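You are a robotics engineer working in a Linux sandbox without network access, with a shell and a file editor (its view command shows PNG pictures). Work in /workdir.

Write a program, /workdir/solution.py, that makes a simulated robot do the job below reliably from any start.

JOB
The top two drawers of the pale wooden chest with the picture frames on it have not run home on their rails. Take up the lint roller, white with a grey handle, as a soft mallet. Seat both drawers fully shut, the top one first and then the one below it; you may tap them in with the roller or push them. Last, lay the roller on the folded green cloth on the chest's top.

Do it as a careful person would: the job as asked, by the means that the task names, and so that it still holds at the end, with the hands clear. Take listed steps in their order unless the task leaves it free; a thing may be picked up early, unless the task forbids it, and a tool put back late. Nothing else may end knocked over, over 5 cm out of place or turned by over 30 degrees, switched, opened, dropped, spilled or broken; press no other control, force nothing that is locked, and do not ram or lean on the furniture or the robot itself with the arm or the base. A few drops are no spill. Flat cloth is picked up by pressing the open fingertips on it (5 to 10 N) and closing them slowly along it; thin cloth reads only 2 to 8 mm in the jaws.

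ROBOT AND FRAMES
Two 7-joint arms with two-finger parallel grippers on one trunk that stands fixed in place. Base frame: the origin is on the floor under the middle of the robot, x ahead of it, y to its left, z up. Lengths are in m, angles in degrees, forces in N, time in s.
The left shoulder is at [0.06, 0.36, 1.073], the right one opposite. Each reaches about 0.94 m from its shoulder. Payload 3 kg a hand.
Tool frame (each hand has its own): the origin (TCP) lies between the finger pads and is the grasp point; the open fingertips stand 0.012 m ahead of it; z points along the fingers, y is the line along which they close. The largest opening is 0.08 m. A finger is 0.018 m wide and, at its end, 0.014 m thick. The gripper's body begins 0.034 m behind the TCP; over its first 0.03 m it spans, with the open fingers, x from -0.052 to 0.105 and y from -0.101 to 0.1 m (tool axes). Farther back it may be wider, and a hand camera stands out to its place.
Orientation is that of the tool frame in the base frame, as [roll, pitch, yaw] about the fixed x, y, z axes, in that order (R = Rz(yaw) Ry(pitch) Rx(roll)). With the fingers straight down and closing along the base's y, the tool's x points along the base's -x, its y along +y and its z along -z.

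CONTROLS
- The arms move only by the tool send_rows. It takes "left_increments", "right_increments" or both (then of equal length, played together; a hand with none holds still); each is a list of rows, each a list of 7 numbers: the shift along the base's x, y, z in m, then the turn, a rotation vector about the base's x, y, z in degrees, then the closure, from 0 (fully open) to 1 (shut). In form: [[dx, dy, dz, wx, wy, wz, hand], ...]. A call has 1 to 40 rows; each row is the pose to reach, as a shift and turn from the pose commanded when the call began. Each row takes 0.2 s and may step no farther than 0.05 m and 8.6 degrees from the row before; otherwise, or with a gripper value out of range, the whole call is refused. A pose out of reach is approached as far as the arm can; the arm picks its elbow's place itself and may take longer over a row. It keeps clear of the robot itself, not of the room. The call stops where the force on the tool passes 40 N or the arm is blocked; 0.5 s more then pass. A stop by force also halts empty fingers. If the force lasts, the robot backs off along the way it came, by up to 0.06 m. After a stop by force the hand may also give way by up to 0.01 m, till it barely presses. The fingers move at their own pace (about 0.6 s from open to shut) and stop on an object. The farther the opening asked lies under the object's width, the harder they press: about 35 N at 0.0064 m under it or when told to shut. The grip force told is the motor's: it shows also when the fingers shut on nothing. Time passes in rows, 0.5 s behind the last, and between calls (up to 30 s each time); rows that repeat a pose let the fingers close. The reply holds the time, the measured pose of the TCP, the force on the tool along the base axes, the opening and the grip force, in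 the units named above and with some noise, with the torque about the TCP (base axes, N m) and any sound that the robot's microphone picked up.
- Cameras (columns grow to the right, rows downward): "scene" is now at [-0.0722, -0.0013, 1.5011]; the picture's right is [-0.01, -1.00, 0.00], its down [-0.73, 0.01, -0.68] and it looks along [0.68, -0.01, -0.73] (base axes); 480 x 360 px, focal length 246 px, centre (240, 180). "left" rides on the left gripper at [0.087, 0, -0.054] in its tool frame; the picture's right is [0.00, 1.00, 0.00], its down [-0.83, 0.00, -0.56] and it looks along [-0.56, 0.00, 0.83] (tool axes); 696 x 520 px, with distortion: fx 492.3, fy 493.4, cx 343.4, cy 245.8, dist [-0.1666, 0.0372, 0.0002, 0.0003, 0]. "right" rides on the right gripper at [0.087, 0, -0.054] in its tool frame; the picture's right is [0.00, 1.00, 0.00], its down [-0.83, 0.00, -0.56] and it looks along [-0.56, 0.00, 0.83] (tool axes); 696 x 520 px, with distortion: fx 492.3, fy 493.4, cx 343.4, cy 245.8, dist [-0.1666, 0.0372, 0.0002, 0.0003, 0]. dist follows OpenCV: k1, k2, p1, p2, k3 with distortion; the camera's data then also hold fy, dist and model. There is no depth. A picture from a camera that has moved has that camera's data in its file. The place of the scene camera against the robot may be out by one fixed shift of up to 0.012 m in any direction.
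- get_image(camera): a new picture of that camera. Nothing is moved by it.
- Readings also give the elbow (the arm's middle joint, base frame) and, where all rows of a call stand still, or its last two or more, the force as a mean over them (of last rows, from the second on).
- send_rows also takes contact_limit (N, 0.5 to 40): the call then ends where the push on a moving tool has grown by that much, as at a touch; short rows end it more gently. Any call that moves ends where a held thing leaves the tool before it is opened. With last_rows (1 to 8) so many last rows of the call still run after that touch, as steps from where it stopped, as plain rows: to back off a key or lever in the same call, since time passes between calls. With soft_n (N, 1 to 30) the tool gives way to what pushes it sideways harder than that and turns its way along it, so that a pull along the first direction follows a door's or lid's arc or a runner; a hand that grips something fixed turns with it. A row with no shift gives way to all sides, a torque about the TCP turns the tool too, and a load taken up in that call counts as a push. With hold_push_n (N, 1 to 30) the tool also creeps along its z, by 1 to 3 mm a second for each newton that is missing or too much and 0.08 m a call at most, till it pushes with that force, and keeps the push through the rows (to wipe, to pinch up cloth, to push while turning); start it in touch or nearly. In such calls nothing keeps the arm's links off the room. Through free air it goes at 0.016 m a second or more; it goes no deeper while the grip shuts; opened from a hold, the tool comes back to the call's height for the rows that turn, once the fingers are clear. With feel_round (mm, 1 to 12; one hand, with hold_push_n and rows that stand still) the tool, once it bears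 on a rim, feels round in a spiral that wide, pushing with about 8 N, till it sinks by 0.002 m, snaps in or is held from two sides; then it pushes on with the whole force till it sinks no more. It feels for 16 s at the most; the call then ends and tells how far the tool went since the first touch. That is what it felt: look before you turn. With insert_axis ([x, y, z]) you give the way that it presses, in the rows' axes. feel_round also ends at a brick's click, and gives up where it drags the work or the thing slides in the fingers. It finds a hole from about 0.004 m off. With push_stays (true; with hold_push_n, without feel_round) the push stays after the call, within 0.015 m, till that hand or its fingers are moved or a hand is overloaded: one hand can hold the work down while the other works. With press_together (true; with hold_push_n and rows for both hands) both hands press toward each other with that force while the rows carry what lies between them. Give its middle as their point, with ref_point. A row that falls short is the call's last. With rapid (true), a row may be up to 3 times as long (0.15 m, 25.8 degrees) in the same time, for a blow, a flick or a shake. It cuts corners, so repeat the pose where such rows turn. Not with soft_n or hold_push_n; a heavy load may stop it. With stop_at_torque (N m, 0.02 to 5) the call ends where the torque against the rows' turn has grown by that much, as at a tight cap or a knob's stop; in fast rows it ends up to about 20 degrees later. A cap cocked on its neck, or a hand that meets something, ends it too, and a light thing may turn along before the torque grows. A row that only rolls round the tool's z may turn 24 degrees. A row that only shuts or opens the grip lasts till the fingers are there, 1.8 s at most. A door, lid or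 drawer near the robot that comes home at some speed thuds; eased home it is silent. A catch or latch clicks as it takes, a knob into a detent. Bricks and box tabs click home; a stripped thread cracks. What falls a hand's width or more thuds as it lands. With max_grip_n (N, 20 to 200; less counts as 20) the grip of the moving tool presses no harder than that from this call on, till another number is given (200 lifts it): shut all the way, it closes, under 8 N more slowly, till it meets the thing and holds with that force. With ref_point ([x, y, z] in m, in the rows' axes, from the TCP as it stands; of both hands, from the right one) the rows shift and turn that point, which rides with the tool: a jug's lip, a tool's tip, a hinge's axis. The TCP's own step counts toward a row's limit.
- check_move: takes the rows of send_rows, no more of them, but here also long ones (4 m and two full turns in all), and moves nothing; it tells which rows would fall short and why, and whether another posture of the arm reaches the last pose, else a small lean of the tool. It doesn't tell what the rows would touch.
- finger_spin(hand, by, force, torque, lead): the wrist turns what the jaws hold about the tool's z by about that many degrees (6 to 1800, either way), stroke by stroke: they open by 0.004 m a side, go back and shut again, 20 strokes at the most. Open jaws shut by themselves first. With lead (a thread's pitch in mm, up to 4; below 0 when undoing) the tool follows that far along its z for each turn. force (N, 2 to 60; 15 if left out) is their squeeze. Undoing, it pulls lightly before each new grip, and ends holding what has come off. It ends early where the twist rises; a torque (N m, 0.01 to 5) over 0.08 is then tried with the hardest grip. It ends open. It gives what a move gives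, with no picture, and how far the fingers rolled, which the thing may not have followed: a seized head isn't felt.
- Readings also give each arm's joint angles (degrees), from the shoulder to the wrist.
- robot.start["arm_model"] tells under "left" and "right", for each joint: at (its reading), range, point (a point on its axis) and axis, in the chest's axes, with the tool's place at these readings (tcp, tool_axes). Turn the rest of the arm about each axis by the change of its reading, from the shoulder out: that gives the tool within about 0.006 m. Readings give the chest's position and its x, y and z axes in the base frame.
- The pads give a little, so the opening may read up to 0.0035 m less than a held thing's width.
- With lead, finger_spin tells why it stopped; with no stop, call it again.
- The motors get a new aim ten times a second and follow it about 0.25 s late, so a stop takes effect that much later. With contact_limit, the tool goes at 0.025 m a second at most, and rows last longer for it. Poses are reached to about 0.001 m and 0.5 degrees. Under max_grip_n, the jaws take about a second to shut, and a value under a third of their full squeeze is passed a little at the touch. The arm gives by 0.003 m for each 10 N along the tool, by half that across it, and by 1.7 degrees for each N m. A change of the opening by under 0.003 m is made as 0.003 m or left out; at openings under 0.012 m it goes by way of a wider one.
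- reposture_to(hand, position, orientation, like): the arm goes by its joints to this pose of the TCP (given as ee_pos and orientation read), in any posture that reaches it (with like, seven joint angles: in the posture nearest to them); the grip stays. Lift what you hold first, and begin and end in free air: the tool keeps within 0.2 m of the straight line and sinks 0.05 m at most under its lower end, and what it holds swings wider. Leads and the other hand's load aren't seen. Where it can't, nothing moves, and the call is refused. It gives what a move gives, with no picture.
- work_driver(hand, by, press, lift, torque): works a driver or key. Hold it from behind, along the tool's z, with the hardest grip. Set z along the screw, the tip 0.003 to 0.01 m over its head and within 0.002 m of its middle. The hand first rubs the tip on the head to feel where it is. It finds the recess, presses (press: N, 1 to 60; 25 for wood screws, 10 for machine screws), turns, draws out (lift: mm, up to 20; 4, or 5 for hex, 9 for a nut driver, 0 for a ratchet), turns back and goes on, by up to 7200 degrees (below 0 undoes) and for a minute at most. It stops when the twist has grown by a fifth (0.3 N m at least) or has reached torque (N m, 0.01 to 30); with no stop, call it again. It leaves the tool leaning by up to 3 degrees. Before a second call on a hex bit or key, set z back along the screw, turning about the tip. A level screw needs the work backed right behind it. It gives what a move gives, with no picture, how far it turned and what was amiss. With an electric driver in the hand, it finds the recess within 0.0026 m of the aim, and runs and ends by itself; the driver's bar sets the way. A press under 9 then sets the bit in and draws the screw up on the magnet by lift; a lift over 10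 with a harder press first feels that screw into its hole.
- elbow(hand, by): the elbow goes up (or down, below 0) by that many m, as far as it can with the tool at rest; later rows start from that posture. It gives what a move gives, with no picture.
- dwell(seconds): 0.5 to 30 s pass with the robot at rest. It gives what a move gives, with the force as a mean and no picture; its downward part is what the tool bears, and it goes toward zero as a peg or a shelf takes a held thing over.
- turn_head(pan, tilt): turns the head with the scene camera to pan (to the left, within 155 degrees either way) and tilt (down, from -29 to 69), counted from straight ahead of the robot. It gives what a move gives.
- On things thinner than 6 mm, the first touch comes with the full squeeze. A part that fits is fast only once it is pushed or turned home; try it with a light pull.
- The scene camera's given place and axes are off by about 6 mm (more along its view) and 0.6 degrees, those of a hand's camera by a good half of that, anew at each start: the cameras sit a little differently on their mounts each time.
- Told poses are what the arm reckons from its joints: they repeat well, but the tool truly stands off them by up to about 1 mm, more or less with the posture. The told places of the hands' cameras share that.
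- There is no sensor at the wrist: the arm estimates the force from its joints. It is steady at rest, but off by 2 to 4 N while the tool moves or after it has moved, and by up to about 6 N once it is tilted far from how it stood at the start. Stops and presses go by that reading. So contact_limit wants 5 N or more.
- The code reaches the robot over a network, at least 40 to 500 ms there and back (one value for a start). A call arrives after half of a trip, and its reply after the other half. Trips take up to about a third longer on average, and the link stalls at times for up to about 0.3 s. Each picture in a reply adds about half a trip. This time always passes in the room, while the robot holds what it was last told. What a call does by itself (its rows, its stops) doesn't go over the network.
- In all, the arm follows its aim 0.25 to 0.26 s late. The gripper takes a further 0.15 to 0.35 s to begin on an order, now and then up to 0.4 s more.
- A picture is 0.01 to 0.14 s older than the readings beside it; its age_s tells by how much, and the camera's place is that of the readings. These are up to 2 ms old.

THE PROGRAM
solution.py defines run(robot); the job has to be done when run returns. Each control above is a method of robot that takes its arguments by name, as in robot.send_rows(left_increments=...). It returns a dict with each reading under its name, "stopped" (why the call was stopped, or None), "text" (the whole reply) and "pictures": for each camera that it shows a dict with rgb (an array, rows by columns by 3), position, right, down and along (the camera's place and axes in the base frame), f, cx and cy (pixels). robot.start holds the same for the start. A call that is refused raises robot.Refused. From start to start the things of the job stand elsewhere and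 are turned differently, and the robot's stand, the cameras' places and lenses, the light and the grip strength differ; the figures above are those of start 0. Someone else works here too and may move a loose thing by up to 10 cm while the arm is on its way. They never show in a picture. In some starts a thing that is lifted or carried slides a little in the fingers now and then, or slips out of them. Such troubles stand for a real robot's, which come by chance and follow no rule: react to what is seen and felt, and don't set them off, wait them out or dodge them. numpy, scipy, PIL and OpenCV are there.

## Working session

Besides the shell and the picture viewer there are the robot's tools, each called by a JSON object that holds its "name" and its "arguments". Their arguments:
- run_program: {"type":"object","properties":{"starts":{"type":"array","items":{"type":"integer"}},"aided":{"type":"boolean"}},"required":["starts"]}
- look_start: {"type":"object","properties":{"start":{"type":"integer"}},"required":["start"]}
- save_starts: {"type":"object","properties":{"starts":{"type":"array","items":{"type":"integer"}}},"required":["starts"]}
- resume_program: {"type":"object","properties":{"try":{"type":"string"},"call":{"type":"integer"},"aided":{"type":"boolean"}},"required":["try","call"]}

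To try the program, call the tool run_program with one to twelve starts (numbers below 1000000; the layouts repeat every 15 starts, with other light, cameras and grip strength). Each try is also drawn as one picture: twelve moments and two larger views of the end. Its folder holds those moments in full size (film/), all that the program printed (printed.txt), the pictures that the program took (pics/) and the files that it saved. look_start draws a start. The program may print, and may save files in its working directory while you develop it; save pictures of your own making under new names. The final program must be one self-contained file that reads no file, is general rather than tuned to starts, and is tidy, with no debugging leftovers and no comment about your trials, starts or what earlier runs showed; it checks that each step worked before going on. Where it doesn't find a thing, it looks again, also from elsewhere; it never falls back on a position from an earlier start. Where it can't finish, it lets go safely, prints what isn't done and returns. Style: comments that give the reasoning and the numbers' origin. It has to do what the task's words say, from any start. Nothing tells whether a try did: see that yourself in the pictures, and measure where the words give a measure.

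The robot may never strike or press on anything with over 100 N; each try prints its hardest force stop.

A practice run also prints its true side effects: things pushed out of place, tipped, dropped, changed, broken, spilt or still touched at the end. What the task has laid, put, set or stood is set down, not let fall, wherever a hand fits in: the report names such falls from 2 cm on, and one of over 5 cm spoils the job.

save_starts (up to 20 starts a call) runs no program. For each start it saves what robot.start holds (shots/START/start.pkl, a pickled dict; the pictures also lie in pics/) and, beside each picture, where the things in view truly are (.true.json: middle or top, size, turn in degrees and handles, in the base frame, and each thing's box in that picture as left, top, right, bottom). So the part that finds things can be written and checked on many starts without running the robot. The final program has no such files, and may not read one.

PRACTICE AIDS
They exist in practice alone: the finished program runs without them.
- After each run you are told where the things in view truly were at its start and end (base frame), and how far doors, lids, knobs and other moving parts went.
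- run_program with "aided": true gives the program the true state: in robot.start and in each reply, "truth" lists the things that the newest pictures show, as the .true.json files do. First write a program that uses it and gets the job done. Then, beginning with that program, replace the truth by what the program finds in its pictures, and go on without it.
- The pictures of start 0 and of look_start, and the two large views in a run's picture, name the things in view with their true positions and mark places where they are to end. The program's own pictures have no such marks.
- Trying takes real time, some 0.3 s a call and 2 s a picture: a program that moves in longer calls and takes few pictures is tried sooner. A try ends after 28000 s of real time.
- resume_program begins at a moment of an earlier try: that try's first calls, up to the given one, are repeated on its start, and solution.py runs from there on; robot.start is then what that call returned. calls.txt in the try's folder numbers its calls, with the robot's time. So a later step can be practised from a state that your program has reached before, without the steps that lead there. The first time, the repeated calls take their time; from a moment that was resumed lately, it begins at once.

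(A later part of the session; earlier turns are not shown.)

{"name": "run_program", "arguments": {"starts": [210,211,212,213,214,215,216,217,218,219,220,221]}}

```text
start 210: the program ran to its end; ended at 94 s after 50 calls; force stops 0; side effects: none; picture: runs/023_start210/film.png
truly, at the start (base frame, m): lint roller middle [0.585, -0.008, 1.046], turned 42.0 degrees; top chest drawer middle [0.762, 0.089, 0.944], slid to 0.05 (shut 0.0, open 0.36); fourth chest drawer middle [0.758, 0.094, 0.784], slid to 0.05 (shut 0.0, open 0.36); folded cleaning cloth middle [0.749, -0.222, 1.03], turned -168.0 degrees; photo frame middle [0.793, 0.023, 1.109], turned -93.0 degrees; window handle middle [0.71, -0.469, 1.5], turned to 0.0 degrees (shut 0.0, open 90.0); colouring pencil middle [0.688, 0.099, 0.931], turned -135.0 degrees; colouring pencil middle [0.732, 0.153, 0.931], turned -136.0 degrees; colouring pencil middle [0.675, 0.08, 0.931], turned -136.0 degrees; photo frame middle [0.927, 0.213, 1.109], turned -83.0 degrees; colouring pencil middle [0.709, 0.111, 0.931], turned -135.0 degrees
truly, at the end (base frame, m): lint roller middle [0.73, -0.21, 1.066], turned -30.0 degrees; top chest drawer middle [0.798, 0.054, 0.944], slid to -0.0 (shut 0.0, open 0.36); fourth chest drawer middle [0.793, 0.058, 0.784], slid to -0.0 (shut 0.0, open 0.36); folded cleaning cloth middle [0.749, -0.222, 1.03], turned -168.0 degrees; window handle middle [0.71, -0.469, 1.5], turned to 0.0 degrees (shut 0.0, open 90.0); photo frame middle [0.793, 0.023, 1.109], turned -93.0 degrees
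truly, parts that move: top chest drawer slides from 0 (shut) to 360 (open) mm: 50 at the start, -0 to 50 on the way, -0 at the end; fourth chest drawer slides from 0 (shut) to 360 (open) mm: 50 at the start, -0 to 50 on the way, -0 at the end; window handle turns from 0 (shut) to 90 (open) degrees: 0 at the start, 0 to 0 on the way, 0 at the end; third chest drawer slides from 0 (shut) to 360 (open) mm: 0 at the start, 0 to 0 on the way, 0 at the end
Both drawers are shut and the roller lies on the cloth.

start 211: the program ran to its end; ended at 93 s after 50 calls; force stops 0; side effects: none; picture: runs/023_start211/film.png
truly, at the start (base frame, m): lint roller middle [0.658, -0.008, 1.046], turned 45.0 degrees; top chest drawer middle [0.833, 0.089, 0.944], slid to 0.05 (shut 0.0, open 0.36); fourth chest drawer middle [0.829, 0.093, 0.784], slid to 0.05 (shut 0.0, open 0.36); folded cleaning cloth middle [0.745, -0.138, 1.03], turned -30.0 degrees; photo frame middle [0.861, 0.061, 1.109], turned -93.0 degrees
truly, at the end (base frame, m): lint roller middle [0.732, -0.144, 1.066], turned 14.0 degrees; top chest drawer middle [0.868, 0.054, 0.944], slid to -0.0 (shut 0.0, open 0.36); fourth chest drawer middle [0.864, 0.058, 0.784], slid to -0.0 (shut 0.0, open 0.36); folded cleaning cloth middle [0.745, -0.138, 1.03], turned -30.0 degrees; photo frame middle [0.861, 0.061, 1.109], turned -93.0 degrees
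truly, parts that move: top chest drawer slides from 0 (shut) to 360 (open) mm: 50 at the start, -0 to 50 on the way, -0 at the end; fourth chest drawer slides from 0 (shut) to 360 (open) mm: 50 at the start, -0 to 50 on the way, -0 at the end; third chest drawer slides from 0 (shut) to 360 (open) mm: 0 at the start, 0 to 0 on the way, 0 at the end
Both drawers are shut and the roller lies on the cloth.

start 212: the program ran to its end; ended at 217 s after 109 calls; force stops 0; side effects: none; picture: runs/023_start212/film.png
truly, at the start (base frame, m): lint roller middle [0.622, -0.196, 1.046], turned 153.0 degrees; top chest drawer middle [0.762, 0.018, 0.944], slid to 0.05 (shut 0.0, open 0.36); fourth chest drawer middle [0.758, 0.023, 0.784], slid to 0.05 (shut 0.0, open 0.36); folded cleaning cloth middle [0.837, -0.337, 1.03], turned 64.0 degrees; photo frame middle [0.838, -0.058, 1.109], turned -93.0 degrees; pinned note middle [0.696, -0.359, 0.867], its own corners [[0.643, -0.342, 0.86], [0.717, -0.396, 0.823], [0.739, -0.394, 0.891], [0.67, -0.325, 0.912]], 39% lying open; colouring pencil middle [0.688, 0.028, 0.931], turned -135.0 degrees; colouring pencil middle [0.732, 0.082, 0.931], turned -136.0 degrees
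truly, at the end (base frame, m): lint roller middle [0.795, -0.338, 1.066], turned 0.0 degrees; top chest drawer middle [0.798, -0.017, 0.944], slid to -0.0 (shut 0.0, open 0.36); fourth chest drawer middle [0.793, -0.013, 0.784], slid to -0.0 (shut 0.0, open 0.36); folded cleaning cloth middle [0.837, -0.337, 1.03], turned 64.0 degrees; photo frame middle [0.838, -0.058, 1.109], turned -93.0 degrees
truly, parts that move: top chest drawer slides from 0 (shut) to 360 (open) mm: 50 at the start, -0 to 50 on the way, -0 at the end; fourth chest drawer slides from 0 (shut) to 360 (open) mm: 50 at the start, -0 to 50 on the way, -0 at the end; third chest drawer slides from 0 (shut) to 360 (open) mm: 0 at the start, 0 to 0 on the way, 0 at the end
Setback: stopped in row 10 (right hand): the held thing left the tool; the commanded pose is now the measured one.
Setback: stopped in row 5 (right hand): the held thing left the tool; the commanded pose is now the measured one.
Setback: the roller had pivoted too far in the fingers.
Both drawers are shut and the roller lies on the cloth.

start 213: the program ran to its end; ended at 99 s after 51 calls; force stops 0; side effects: none; picture: runs/023_start213/film.png
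truly, at the start (base frame, m): lint roller middle [0.576, 0.004, 1.046], turned 45.0 degrees; top chest drawer middle [0.762, 0.089, 0.944], slid to 0.05 (shut 0.0, open 0.36); fourth chest drawer middle [0.758, 0.093, 0.784], slid to 0.05 (shut 0.0, open 0.36); folded cleaning cloth middle [0.785, -0.205, 1.03], turned -24.0 degrees; photo frame middle [0.778, 0.073, 1.109], turned -93.0 degrees; colouring pencil middle [0.675, 0.08, 0.931], turned -136.0 degrees; colouring pencil middle [0.688, 0.098, 0.931], turned -135.0 degrees; colouring pencil middle [0.709, 0.111, 0.931], turned -135.0 degrees; colouring pencil middle [0.728, 0.121, 0.931], turned -134.0 degrees; photo frame middle [0.984, 0.01, 1.141], turned -97.0 degrees; colouring pencil middle [0.732, 0.152, 0.931], turned -136.0 degrees; pinned note middle [0.57, -0.158, 0.815], its own corners [[0.472, -0.093, 0.698], [0.65, -0.254, 0.701], [0.654, -0.238, 0.939], [0.484, -0.068, 0.931]], 10% lying open; colouring pencil middle [0.753, 0.165, 0.931], turned -134.0 degrees; pinned note middle [0.696, -0.288, 0.867], its own corners [[0.643, -0.271, 0.86], [0.717, -0.325, 0.823], [0.739, -0.324, 0.891], [0.67, -0.255, 0.912]], 39% lying open
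truly, at the end (base frame, m): lint roller middle [0.773, -0.216, 1.066], turned 30.0 degrees; top chest drawer middle [0.798, 0.054, 0.944], slid to -0.0 (shut 0.0, open 0.36); fourth chest drawer middle [0.793, 0.058, 0.784], slid to -0.0 (shut 0.0, open 0.36); folded cleaning cloth middle [0.785, -0.205, 1.03], turned -24.0 degrees; photo frame middle [0.778, 0.073, 1.109], turned -93.0 degrees
truly, parts that move: top chest drawer slides from 0 (shut) to 360 (open) mm: 50 at the start, -0 to 50 on the way, -0 at the end; fourth chest drawer slides from 0 (shut) to 360 (open) mm: 50 at the start, -0 to 50 on the way, -0 at the end; third chest drawer slides from 0 (shut) to 360 (open) mm: 0 at the start, 0 to 0 on the way, 0 at the end
Both drawers are shut and the roller lies on the cloth.

start 214: the program ran to its end; ended at 93 s after 50 calls; force stops 0; side effects: none; picture: runs/023_start214/film.png
truly, at the start (base frame, m): lint roller middle [0.623, -0.04, 1.046], turned -9.0 degrees; top chest drawer middle [0.762, 0.089, 0.944], slid to 0.05 (shut 0.0, open 0.36); fourth chest drawer middle [0.758, 0.093, 0.784], slid to 0.05 (shut 0.0, open 0.36); folded cleaning cloth middle [0.849, -0.235, 1.03], turned -121.0 degrees; window handle middle [0.71, -0.47, 1.5], turned to 0.0 degrees (shut 0.0, open 90.0); photo frame middle [0.914, 0.261, 1.109], turned -83.0 degrees; photo frame middle [0.779, 0.072, 1.109], turned -93.0 degrees
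truly, at the end (base frame, m): lint roller middle [0.833, -0.242, 1.066], turned 14.0 degrees; top chest drawer middle [0.798, 0.054, 0.944], slid to -0.0 (shut 0.0, open 0.36); fourth chest drawer middle [0.793, 0.058, 0.784], slid to -0.0 (shut 0.0, open 0.36); folded cleaning cloth middle [0.849, -0.235, 1.03], turned -121.0 degrees; window handle middle [0.71, -0.47, 1.5], turned to 0.0 degrees (shut 0.0, open 90.0); photo frame middle [0.779, 0.072, 1.109], turned -93.0 degrees
truly, parts that move: top chest drawer slides from 0 (shut) to 360 (open) mm: 50 at the start, -0 to 50 on the way, -0 at the end; fourth chest drawer slides from 0 (shut) to 360 (open) mm: 50 at the start, -0 to 50 on the way, -0 at the end; window handle turns from 0 (shut) to 90 (open) degrees: 0 at the start, 0 to 0 on the way, 0 at the end; third chest drawer slides from 0 (shut) to 360 (open) mm: 0 at the start, 0 to 0 on the way, 0 at the end
Both drawers are shut and the roller lies on the cloth.

start 215: the program ran to its end; ended at 91 s after 50 calls; force stops 0; side effects: none; picture: runs/023_start215/film.png
truly, at the start (base frame, m): lint roller middle [0.571, 0.009, 1.046], turned 45.0 degrees; top chest drawer middle [0.762, 0.089, 0.944], slid to 0.05 (shut 0.0, open 0.36); fourth chest drawer middle [0.758, 0.094, 0.784], slid to 0.05 (shut 0.0, open 0.36); folded cleaning cloth middle [0.81, -0.21, 1.03], turned -138.0 degrees; photo frame middle [0.774, 0.078, 1.109], turned -93.0 degrees
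truly, at the end (base frame, m): lint roller middle [0.79, -0.214, 1.066], turned -1.0 degrees; top chest drawer middle [0.798, 0.054, 0.944], slid to -0.0 (shut 0.0, open 0.36); fourth chest drawer middle [0.793, 0.058, 0.784], slid to -0.0 (shut 0.0, open 0.36); folded cleaning cloth middle [0.81, -0.21, 1.03], turned -138.0 degrees; photo frame middle [0.774, 0.078, 1.109], turned -93.0 degrees
truly, parts that move: top chest drawer slides from 0 (shut) to 360 (open) mm: 50 at the start, -0 to 50 on the way, -0 at the end; fourth chest drawer slides from 0 (shut) to 360 (open) mm: 50 at the start, -0 to 50 on the way, -0 at the end; third chest drawer slides from 0 (shut) to 360 (open) mm: 0 at the start, 0 to 0 on the way, 0 at the end
Both drawers are shut and the roller lies on the cloth.

start 216: the program ran to its end; ended at 161 s after 77 calls; force stops 0; side effects: none; picture: runs/023_start216/film.png
truly, at the start (base frame, m): lint roller middle [0.667, -0.052, 1.046], turned -100.0 degrees; top chest drawer middle [0.833, 0.089, 0.944], slid to 0.05 (shut 0.0, open 0.36); fourth chest drawer middle [0.829, 0.093, 0.784], slid to 0.05 (shut 0.0, open 0.36); folded cleaning cloth middle [0.87, -0.233, 1.03], turned -147.0 degrees
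truly, at the end (base frame, m): lint roller middle [0.855, -0.239, 1.066], turned 0.0 degrees; top chest drawer middle [0.868, 0.054, 0.944], slid to -0.0 (shut 0.0, open 0.36); fourth chest drawer middle [0.864, 0.058, 0.784], slid to -0.0 (shut 0.0, open 0.36); folded cleaning cloth middle [0.87, -0.233, 1.03], turned -147.0 degrees; photo frame middle [0.907, 0.015, 1.109], turned -93.0 degrees
truly, parts that move: top chest drawer slides from 0 (shut) to 360 (open) mm: 50 at the start, -0 to 50 on the way, -0 at the end; fourth chest drawer slides from 0 (shut) to 360 (open) mm: 50 at the start, -0 to 50 on the way, -0 at the end; third chest drawer slides from 0 (shut) to 360 (open) mm: 0 at the start, 0 to 0 on the way, 0 at the end
Setback: the roller is not where it was seen.
Both drawers are shut and the roller lies on the cloth.

start 217: the program ran to its end; ended at 213 s after 98 calls; force stops 0; side effects: none; picture: runs/023_start217/film.png
truly, at the start (base frame, m): lint roller middle [0.705, -0.073, 1.046], turned -149.0 degrees; top chest drawer middle [0.833, 0.089, 0.944], slid to 0.05 (shut 0.0, open 0.36); fourth chest drawer middle [0.829, 0.093, 0.784], slid to 0.05 (shut 0.0, open 0.36); folded cleaning cloth middle [0.882, -0.178, 1.03], turned -8.0 degrees; photo frame middle [0.844, 0.077, 1.109], turned -93.0 degrees
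truly, at the end (base frame, m): lint roller middle [0.854, -0.178, 1.066], turned -1.0 degrees; top chest drawer middle [0.868, 0.054, 0.944], slid to -0.0 (shut 0.0, open 0.36); fourth chest drawer middle [0.864, 0.058, 0.784], slid to -0.0 (shut 0.0, open 0.36); folded cleaning cloth middle [0.883, -0.178, 1.03], turned -8.0 degrees; photo frame middle [0.844, 0.077, 1.109], turned -93.0 degrees
truly, parts that move: top chest drawer slides from 0 (shut) to 360 (open) mm: 50 at the start, -0 to 50 on the way, -0 at the end; fourth chest drawer slides from 0 (shut) to 360 (open) mm: 50 at the start, -0 to 50 on the way, -0 at the end; window handle turns from 0 (shut) to 90 (open) degrees: 0 at the start, 0 to 0 on the way, 0 at the end; third chest drawer slides from 0 (shut) to 360 (open) mm: 0 at the start, 0 to 0 on the way, 0 at the end
Setback: the roller had pivoted too far in the fingers.
Both drawers are shut and the roller lies on the cloth.

start 218: the program ran to its end; ended at 163 s after 95 calls; force stops 0; side effects: none; picture: runs/023_start218/film.png
truly, at the start (base frame, m): lint roller middle [0.66, -0.112, 1.046], turned -143.0 degrees; top chest drawer middle [0.833, 0.019, 0.944], slid to 0.05 (shut 0.0, open 0.36); fourth chest drawer middle [0.829, 0.023, 0.784], slid to 0.05 (shut 0.0, open 0.36); folded cleaning cloth middle [0.8, -0.255, 1.03], turned 123.0 degrees; photo frame middle [0.919, -0.068, 1.109], turned -93.0 degrees
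truly, at the end (base frame, m): lint roller middle [0.78, -0.255, 1.066], turned -15.0 degrees; top chest drawer middle [0.868, -0.017, 0.944], slid to -0.0 (shut 0.0, open 0.36); fourth chest drawer middle [0.864, -0.012, 0.784], slid to -0.0 (shut 0.0, open 0.36); folded cleaning cloth middle [0.8, -0.255, 1.03], turned 123.0 degrees; photo frame middle [0.919, -0.068, 1.109], turned -93.0 degrees
truly, parts that move: top chest drawer slides from 0 (shut) to 360 (open) mm: 50 at the start, -0 to 50 on the way, -0 at the end; fourth chest drawer slides from 0 (shut) to 360 (open) mm: 50 at the start, -0 to 50 on the way, -0 at the end; third chest drawer slides from 0 (shut) to 360 (open) mm: 0 at the start, 0 to 0 on the way, 0 at the end
Setback: stopped in row 7 (right hand): the held thing left the tool; the commanded pose is now the measured one.
Both drawers are shut and the roller lies on the cloth.

start 219: the program ran to its end; ended at 105 s after 50 calls; force stops 0; side effects: none; picture: runs/023_start219/film.png
truly, at the start (base frame, m): lint roller middle [0.583, -0.053, 1.046], turned 45.0 degrees; top chest drawer middle [0.762, 0.089, 0.944], slid to 0.05 (shut 0.0, open 0.36); fourth chest drawer middle [0.758, 0.093, 0.784], slid to 0.05 (shut 0.0, open 0.36); folded cleaning cloth middle [0.735, -0.205, 1.03], turned -138.0 degrees; photo frame middle [0.786, 0.016, 1.109], turned -93.0 degrees; colouring pencil middle [0.688, 0.098, 0.931], turned -135.0 degrees; photo frame middle [0.92, 0.206, 1.109], turned -83.0 degrees; colouring pencil middle [0.732, 0.152, 0.931], turned -136.0 degrees; colouring pencil middle [0.675, 0.08, 0.931], turned -136.0 degrees; colouring pencil middle [0.709, 0.111, 0.931], turned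 -135.0 degrees; colouring pencil middle [0.728, 0.121, 0.931], turned -134.0 degrees; colouring pencil middle [0.753, 0.165, 0.931], turned -134.0 degrees; colouring pencil middle [0.779, 0.171, 0.931], turned -134.0 degrees
truly, at the end (base frame, m): lint roller middle [0.712, -0.211, 1.066], turned 0.0 degrees; top chest drawer middle [0.798, 0.054, 0.944], slid to -0.0 (shut 0.0, open 0.36); fourth chest drawer middle [0.793, 0.058, 0.784], slid to -0.0 (shut 0.0, open 0.36); folded cleaning cloth middle [0.735, -0.205, 1.03], turned -138.0 degrees; photo frame middle [0.786, 0.016, 1.109], turned -93.0 degrees
truly, parts that move: top chest drawer slides from 0 (shut) to 360 (open) mm: 50 at the start, -0 to 50 on the way, -0 at the end; fourth chest drawer slides from 0 (shut) to 360 (open) mm: 50 at the start, -0 to 50 on the way, -0 at the end; third chest drawer slides from 0 (shut) to 360 (open) mm: 0 at the start, 0 to 0 on the way, 0 at the end
Both drawers are shut and the roller lies on the cloth.

start 220: the program ran to its end; ended at 102 s after 50 calls; force stops 0; side effects: none; picture: runs/023_start220/film.png
truly, at the start (base frame, m): lint roller middle [0.652, -0.072, 1.046], turned 45.0 degrees; top chest drawer middle [0.833, 0.018, 0.944], slid to 0.05 (shut 0.0, open 0.36); fourth chest drawer middle [0.829, 0.023, 0.784], slid to 0.05 (shut 0.0, open 0.36); folded cleaning cloth middle [0.765, -0.231, 1.03], turned -29.0 degrees
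truly, at the end (base frame, m): lint roller middle [0.749, -0.239, 1.066], turned 15.0 degrees; top chest drawer middle [0.868, -0.017, 0.944], slid to -0.0 (shut 0.0, open 0.36); fourth chest drawer middle [0.864, -0.013, 0.784], slid to -0.0 (shut 0.0, open 0.36); folded cleaning cloth middle [0.765, -0.231, 1.03], turned -29.0 degrees; photo frame middle [0.854, -0.003, 1.109], turned -93.0 degrees
truly, parts that move: top chest drawer slides from 0 (shut) to 360 (open) mm: 50 at the start, -0 to 50 on the way, -0 at the end; fourth chest drawer slides from 0 (shut) to 360 (open) mm: 50 at the start, -0 to 50 on the way, -0 at the end; third chest drawer slides from 0 (shut) to 360 (open) mm: 0 at the start, 0 to 0 on the way, 0 at the end
Both drawers are shut and the roller lies on the cloth.

start 221: the program ran to its end; ended at 206 s after 116 calls; force stops 0; side effects: none; picture: runs/023_start221/film.png
truly, at the start (base frame, m): lint roller middle [0.657, -0.063, 1.046], turned 56.0 degrees; top chest drawer middle [0.762, 0.018, 0.944], slid to 0.05 (shut 0.0, open 0.36); fourth chest drawer middle [0.758, 0.023, 0.784], slid to 0.05 (shut 0.0, open 0.36); folded cleaning cloth middle [0.78, -0.257, 1.03], turned -45.0 degrees; photo frame middle [0.848, -0.067, 1.109], turned -93.0 degrees
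truly, at the end (base frame, m): lint roller middle [0.761, -0.255, 1.066], turned 0.0 degrees; top chest drawer middle [0.798, -0.017, 0.944], slid to -0.0 (shut 0.0, open 0.36); fourth chest drawer middle [0.793, -0.013, 0.784], slid to -0.0 (shut 0.0, open 0.36); folded cleaning cloth middle [0.78, -0.257, 1.03], turned -45.0 degrees; photo frame middle [0.848, -0.067, 1.109], turned -93.0 degrees
truly, parts that move: top chest drawer slides from 0 (shut) to 360 (open) mm: 50 at the start, -0 to 50 on the way, -0 at the end; fourth chest drawer slides from 0 (shut) to 360 (open) mm: 50 at the start, -0 to 50 on the way, -0 at the end; third chest drawer slides from 0 (shut) to 360 (open) mm: 0 at the start, 0 to 0 on the way, 0 at the end
Setback: the roller had pivoted too far in the fingers.
Setback: stopped in row 8 (right hand): the held thing left the tool; the commanded pose is now the measured one.
Setback: stopped in row 6 (right hand): the held thing left the tool; the commanded pose is now the measured one.
Both drawers are shut and the roller lies on the cloth.
```

View /workdir/runs/023_start212/film.png

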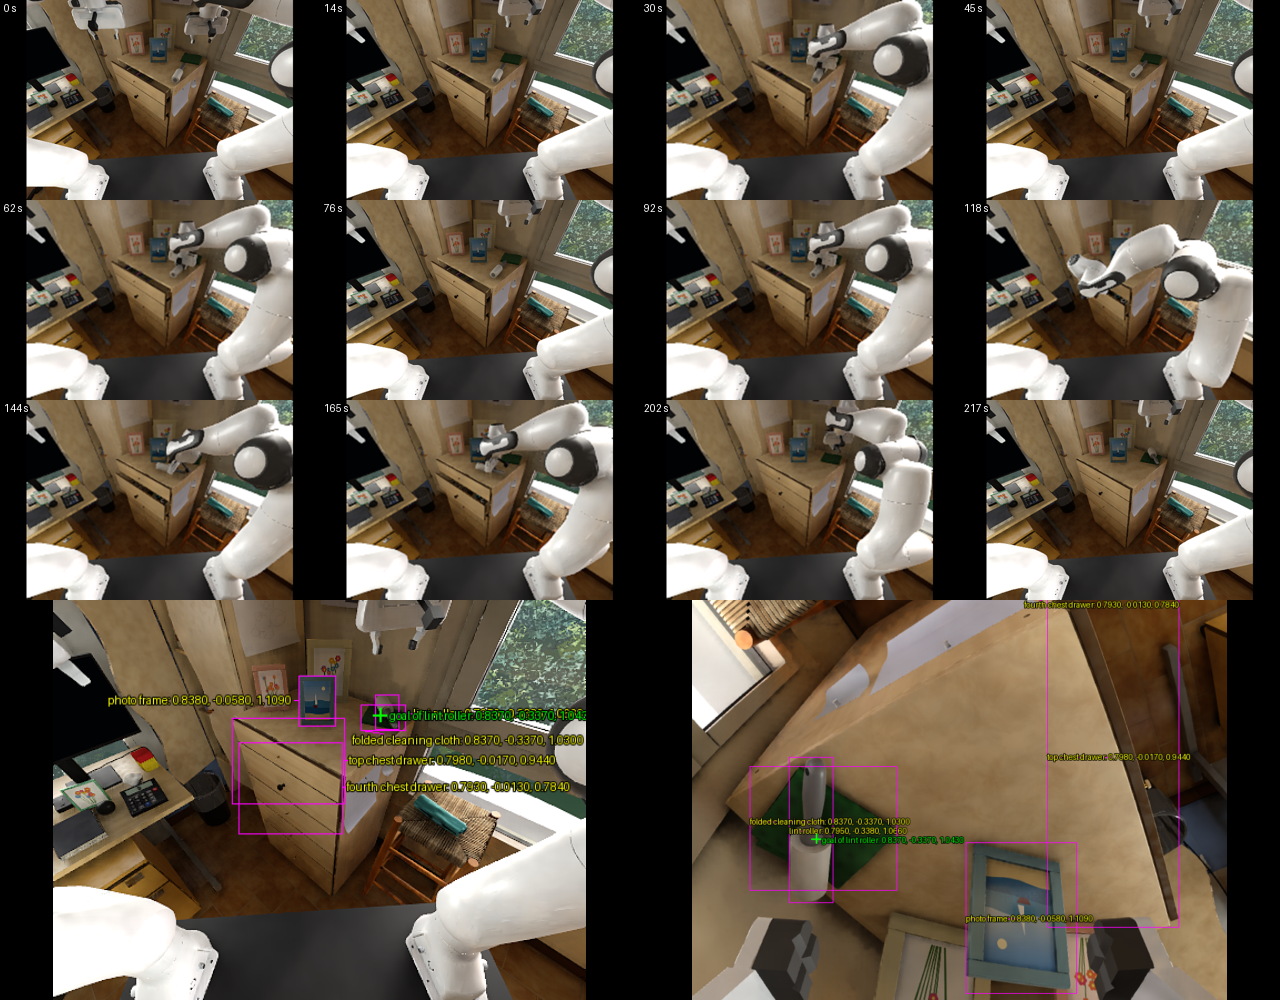

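```bash
cd /workdir/runs/023_start212; ls; ls pics | wc -l; cut -c1-170 calls.txt | head -120
```

```text
calls.txt
film
film.png
pics
printed.txt
solution.py
92
1 6.6 s check_move
2 9.0 s send_rows
3 9.1 s check_move
4 10.5 s send_rows
5 10.6 s get_image
6 10.8 s get_image
7 12.3 s check_move
8 13.1 s send_rows
9 13.2 s get_image
10 13.4 s get_image
11 13.5 s get_image
12 15.7 s get_image
13 18.6 s check_move
14 24.2 s send_rows
15 24.4 s get_image
16 30.0 s send_rows
17 30.1 s get_image
18 32.2 s send_rows
19 34.7 s send_rows
20 37.1 s send_rows
21 39.5 s send_rows
22 39.6 s check_move
23 44.2 s send_rows
24 44.3 s get_image
25 44.5 s get_image
26 44.7 s get_image
27 46.9 s get_image
28 49.9 s check_move
29 56.0 s send_rows
30 56.1 s get_image
31 62.5 s send_rows
32 62.6 s get_image
33 64.6 s send_rows
34 65.9 s send_rows
35 68.3 s send_rows
36 71.1 s send_rows
37 71.2 s check_move
38 75.7 s send_rows
39 75.8 s get_image
40 75.9 s get_image
41 76.1 s get_image
42 78.2 s get_image
43 81.0 s check_move
44 86.4 s send_rows
45 86.5 s get_image
46 92.1 s send_rows
47 92.2 s get_image
48 94.2 s send_rows
49 96.8 s send_rows
50 102.7 s send_rows
51 104.7 s send_rows
52 104.8 s get_image
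53 105.0 s get_image
54 108.7 s send_rows
55 108.8 s get_image
56 117.7 s send_rows
57 118.9 s send_rows
58 122.1 s send_rows
59 122.2 s get_image
60 122.4 s get_image
61 126.3 s send_rows
62 126.4 s get_image
63 129.8 s send_rows
64 129.8 s get_image
65 130.1 s get_image
66 132.6 s send_rows
67 133.9 s check_move
68 137.1 s send_rows
69 140.6 s send_rows
70 143.9 s send_rows
71 146.1 s send_rows
72 149.3 s send_rows
73 149.4 s check_move
74 151.5 s send_rows
75 151.6 s get_image
76 151.8 s get_image
77 151.9 s get_image
78 153.8 s get_image
79 156.1 s check_move
80 159.1 s send_rows
81 159.2 s get_image
82 164.8 s send_rows
83 164.9 s get_image
84 166.9 s send_rows
85 169.5 s send_rows
86 172.7 s send_rows
87 174.5 s send_rows
88 174.6 s get_image
89 174.9 s get_image
90 178.5 s send_rows
91 178.6 s get_image
92 186.8 s send_rows
93 188.0 s send_rows
94 191.2 s send_rows
95 191.3 s get_image
96 191.5 s get_image
97 194.1 s send_rows
98 195.7 s send_rows
99 196.5 s check_move
100 201.8 s send_rows
101 206.9 s send_rows
102 209.1 s send_rows
103 212.2 s send_rows
104 212.2 s check_move
105 214.4 s send_rows
106 214.6 s get_image
107 214.8 s get_image
108 214.9 s get_image
109 216.9 s get_image
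```

```bash
cd /workdir/runs; ls 023_start212/pics | grep png | tr '\n' ' '; echo; for s in 217 221; do echo == $s; cut -c1-60 023_start$s/calls.txt | awk '{printf "%s:%s:%s  ", $1,$2,substr($4,1,5)}'; echo; ls 023_start$s/pics | grep png | tr '\n' ' '; echo; done
```

```text
000_left.png 000_right.png 000_scene.png 006_left.png 007_right.png 011_right.png 012_left.png 013_scene.png 014_left.png 019_right.png 022_right.png 031_right.png 032_left.png 033_scene.png 034_left.png 039_right.png 042_right.png 051_right.png 052_left.png 053_scene.png 054_left.png 058_right.png 061_right.png 067_right.png 068_left.png 071_right.png 076_right.png 077_left.png 080_right.png 082_right.png 083_left.png 096_right.png 097_left.png 098_scene.png 099_left.png 102_right.png 105_right.png 111_right.png 112_left.png 114_right.png 119_right.png 120_left.png 132_right.png 133_left.png 134_scene.png 135_left.png 
== 217
1:7.5:check  2:10.1:send_  3:10.4:check  4:12.3:send_  5:12.7:get_i  6:13.2:get_i  7:15.0:check  8:16.0:send_  9:16.3:get_i  10:16.8:get_i  11:17.2:get_i  12:19.8:get_i  13:22.0:check  14:24.8:send_  15:25.2:get_i  16:31.1:send_  17:31.5:get_i  18:33.9:send_  19:34.3:check  20:38.4:send_  21:41.5:send_  22:43.9:send_  23:47.3:send_  24:47.6:check  25:49.4:send_  26:49.8:get_i  27:50.3:get_i  28:50.8:get_i  29:53.2:get_i  30:55.1:check  31:61.4:send_  32:61.7:get_i  33:67.7:send_  34:68.0:get_i  35:70.3:send_  36:73.2:send_  37:79.7:send_  38:81.7:send_  39:82.0:get_i  40:82.6:get_i  41:86.7:send_  42:87.1:get_i  43:95.5:send_  44:96.8:send_  45:100.3:send_  46:100.6:get_i  47:101.2:get_i  48:104.0:send_  49:105.1:check  50:108.5:send_  51:112.5:send_  52:116.2:send_  53:118.6:send_  54:121.8:send_  55:122.2:check  56:124.4:send_  57:124.7:get_i  58:125.1:get_i  59:125.6:get_i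  60:127.8:get_i  61:129.3:check  62:132.3:send_  63:132.6:get_i  64:138.6:send_  65:138.9:get_i  66:141.2:send_  67:144.1:send_  68:147.5:send_  69:149.5:send_  70:149.8:get_i  71:150.3:get_i  72:154.3:send_  73:154.6:get_i  74:161.8:send_  75:163.3:send_  76:166.7:send_  77:167.0:get_i  78:167.6:get_i  79:171.8:send_  80:172.1:get_i  81:180.8:send_  82:182.3:send_  83:185.7:send_  84:186.0:get_i  85:186.5:get_i  86:189.3:send_  87:191.2:send_  88:192.2:check  89:197.2:send_  90:201.0:send_  91:203.5:send_  92:206.7:send_  93:207.1:check  94:209.3:send_  95:209.6:get_i  96:210.1:get_i  97:210.6:get_i  98:212.9:get_i  
000_left.png 000_right.png 000_scene.png 006_left.png 008_right.png 011_right.png 012_left.png 013_scene.png 014_left.png 018_right.png 021_right.png 033_right.png 034_left.png 035_scene.png 036_left.png 040_right.png 043_right.png 050_right.png 051_left.png 054_right.png 059_right.png 061_left.png 074_right.png 075_left.png 076_scene.png 077_left.png 081_right.png 083_right.png 090_right.png 091_left.png 093_right.png 098_right.png 099_left.png 102_right.png 107_right.png 108_left.png 120_right.png 121_left.png 122_scene.png 123_left.png 
== 221
1:7.3:check  2:9.3:send_  3:9.4:check  4:10.6:send_  5:10.7:get_i  6:10.9:get_i  7:12.4:check  8:13.2:send_  9:13.3:get_i  10:13.5:get_i  11:13.6:get_i  12:15.9:get_i  13:19.4:check  14:22.2:send_  15:22.3:get_i  16:27.8:send_  17:27.9:get_i  18:29.9:send_  19:32.3:send_  20:35.3:send_  21:37.1:send_  22:37.2:get_i  23:37.5:get_i  24:41.3:send_  25:41.4:get_i  26:44.7:send_  27:44.8:get_i  28:45.1:get_i  29:48.8:send_  30:48.9:get_i  31:55.5:send_  32:56.5:send_  33:59.7:send_  34:59.8:get_i  35:60.1:get_i  36:64.0:send_  37:64.2:get_i  38:70.8:send_  39:71.9:send_  40:75.1:send_  41:75.2:get_i  42:75.4:get_i  43:77.9:send_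  44:78.9:check  45:82.1:send_  46:85.6:send_  47:88.0:send_  48:90.4:send_  49:93.2:send_  50:93.3:check  51:95.3:send_  52:95.4:get_i  53:95.6:get_i  54:95.8:get_i  55:97.8:get_i  56:100.9:check  57:103.9:send_  58:104.0:get_i  59:109.4:send_  60:109.5:get_i  61:111.5:send_  62:113.6:send_  63:116.0:send_  64:118.6:send_  65:118.7:check  66:120.7:send_  67:120.8:get_i  68:121.0:get_i  69:121.2:get_i  70:123.1:get_i  71:126.1:check  72:129.1:send_  73:129.2:get_i  74:134.6:send_  75:134.7:get_i  76:136.8:send_  77:138.3:send_  78:140.8:send_  79:143.6:send_  80:143.7:check  81:145.7:send_  82:145.8:get_i  83:145.9:get_i  84:146.1:get_i  85:148.0:get_i  86:150.9:check  87:153.7:send_  88:153.8:get_i  89:159.2:send_  90:159.3:get_i  91:161.3:send_  92:163.7:send_  93:167.3:send_  94:169.1:send_  95:169.2:get_i  96:169.4:get_i  97:173.2:send_  98:173.3:get_i  99:178.2:send_  100:179.2:send_  101:182.5:send_  102:182.6:get_i  103:182.8:get_i  104:185.3:send_  105:186.9:send_  106:188.1:check  107:192.8:send_  108:196.6:send_  109:198.8:send_  110:201.6:send_  111:201.7:check  112:203.5:send_  113:203.6:get_i  114:203.8:get_i  115:204.0:get_i  116:206.1:get_i  
000_left.png 000_right.png 000_scene.png 006_left.png 007_right.png 011_right.png 012_left.png 013_scene.png 014_left.png 018_right.png 021_right.png 027_right.png 028_left.png 031_right.png 033_right.png 034_left.png 037_right.png 042_right.png 043_left.png 046_right.png 051_right.png 052_left.png 065_right.png 066_left.png 067_scene.png 068_left.png 072_right.png 075_right.png 083_right.png 084_left.png 085_scene.png 086_left.png 090_right.png 092_right.png 101_right.png 102_left.png 103_scene.png 104_left.png 107_right.png 110_right.png 116_right.png 117_left.png 119_right.png 124_right.png 125_left.png 137_right.png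 138_left.png 139_scene.png 140_left.png 
```

```bash
cd /workdir/runs; python3 - <<'E'
from PIL import Image, ImageDraw
sets=[('212',['068_left','077_left','083_left','067_right','076_right','082_right']),
      ('217',['051_left','061_left','091_left','050_right','054_right','059_right']),
      ('221',['028_left','034_left','043_left','052_left','042_right','051_right'])]
W,H=300,224
im=Image.new('RGB',(6*W,3*H))
for r,(s,l) in enumerate(sets):
    for c,n in enumerate(l):
        a=Image.open(f'023_start{s}/pics/{n}.png').convert('RGB')
        a=a.resize((W,H)); ImageDraw.Draw(a).text((3,3),s+' '+n,fill=(255,255,0))
        im.paste(a,(c*W,r*H))
im.save('../tmp/a.png')
E
```

```text
(no output)
```

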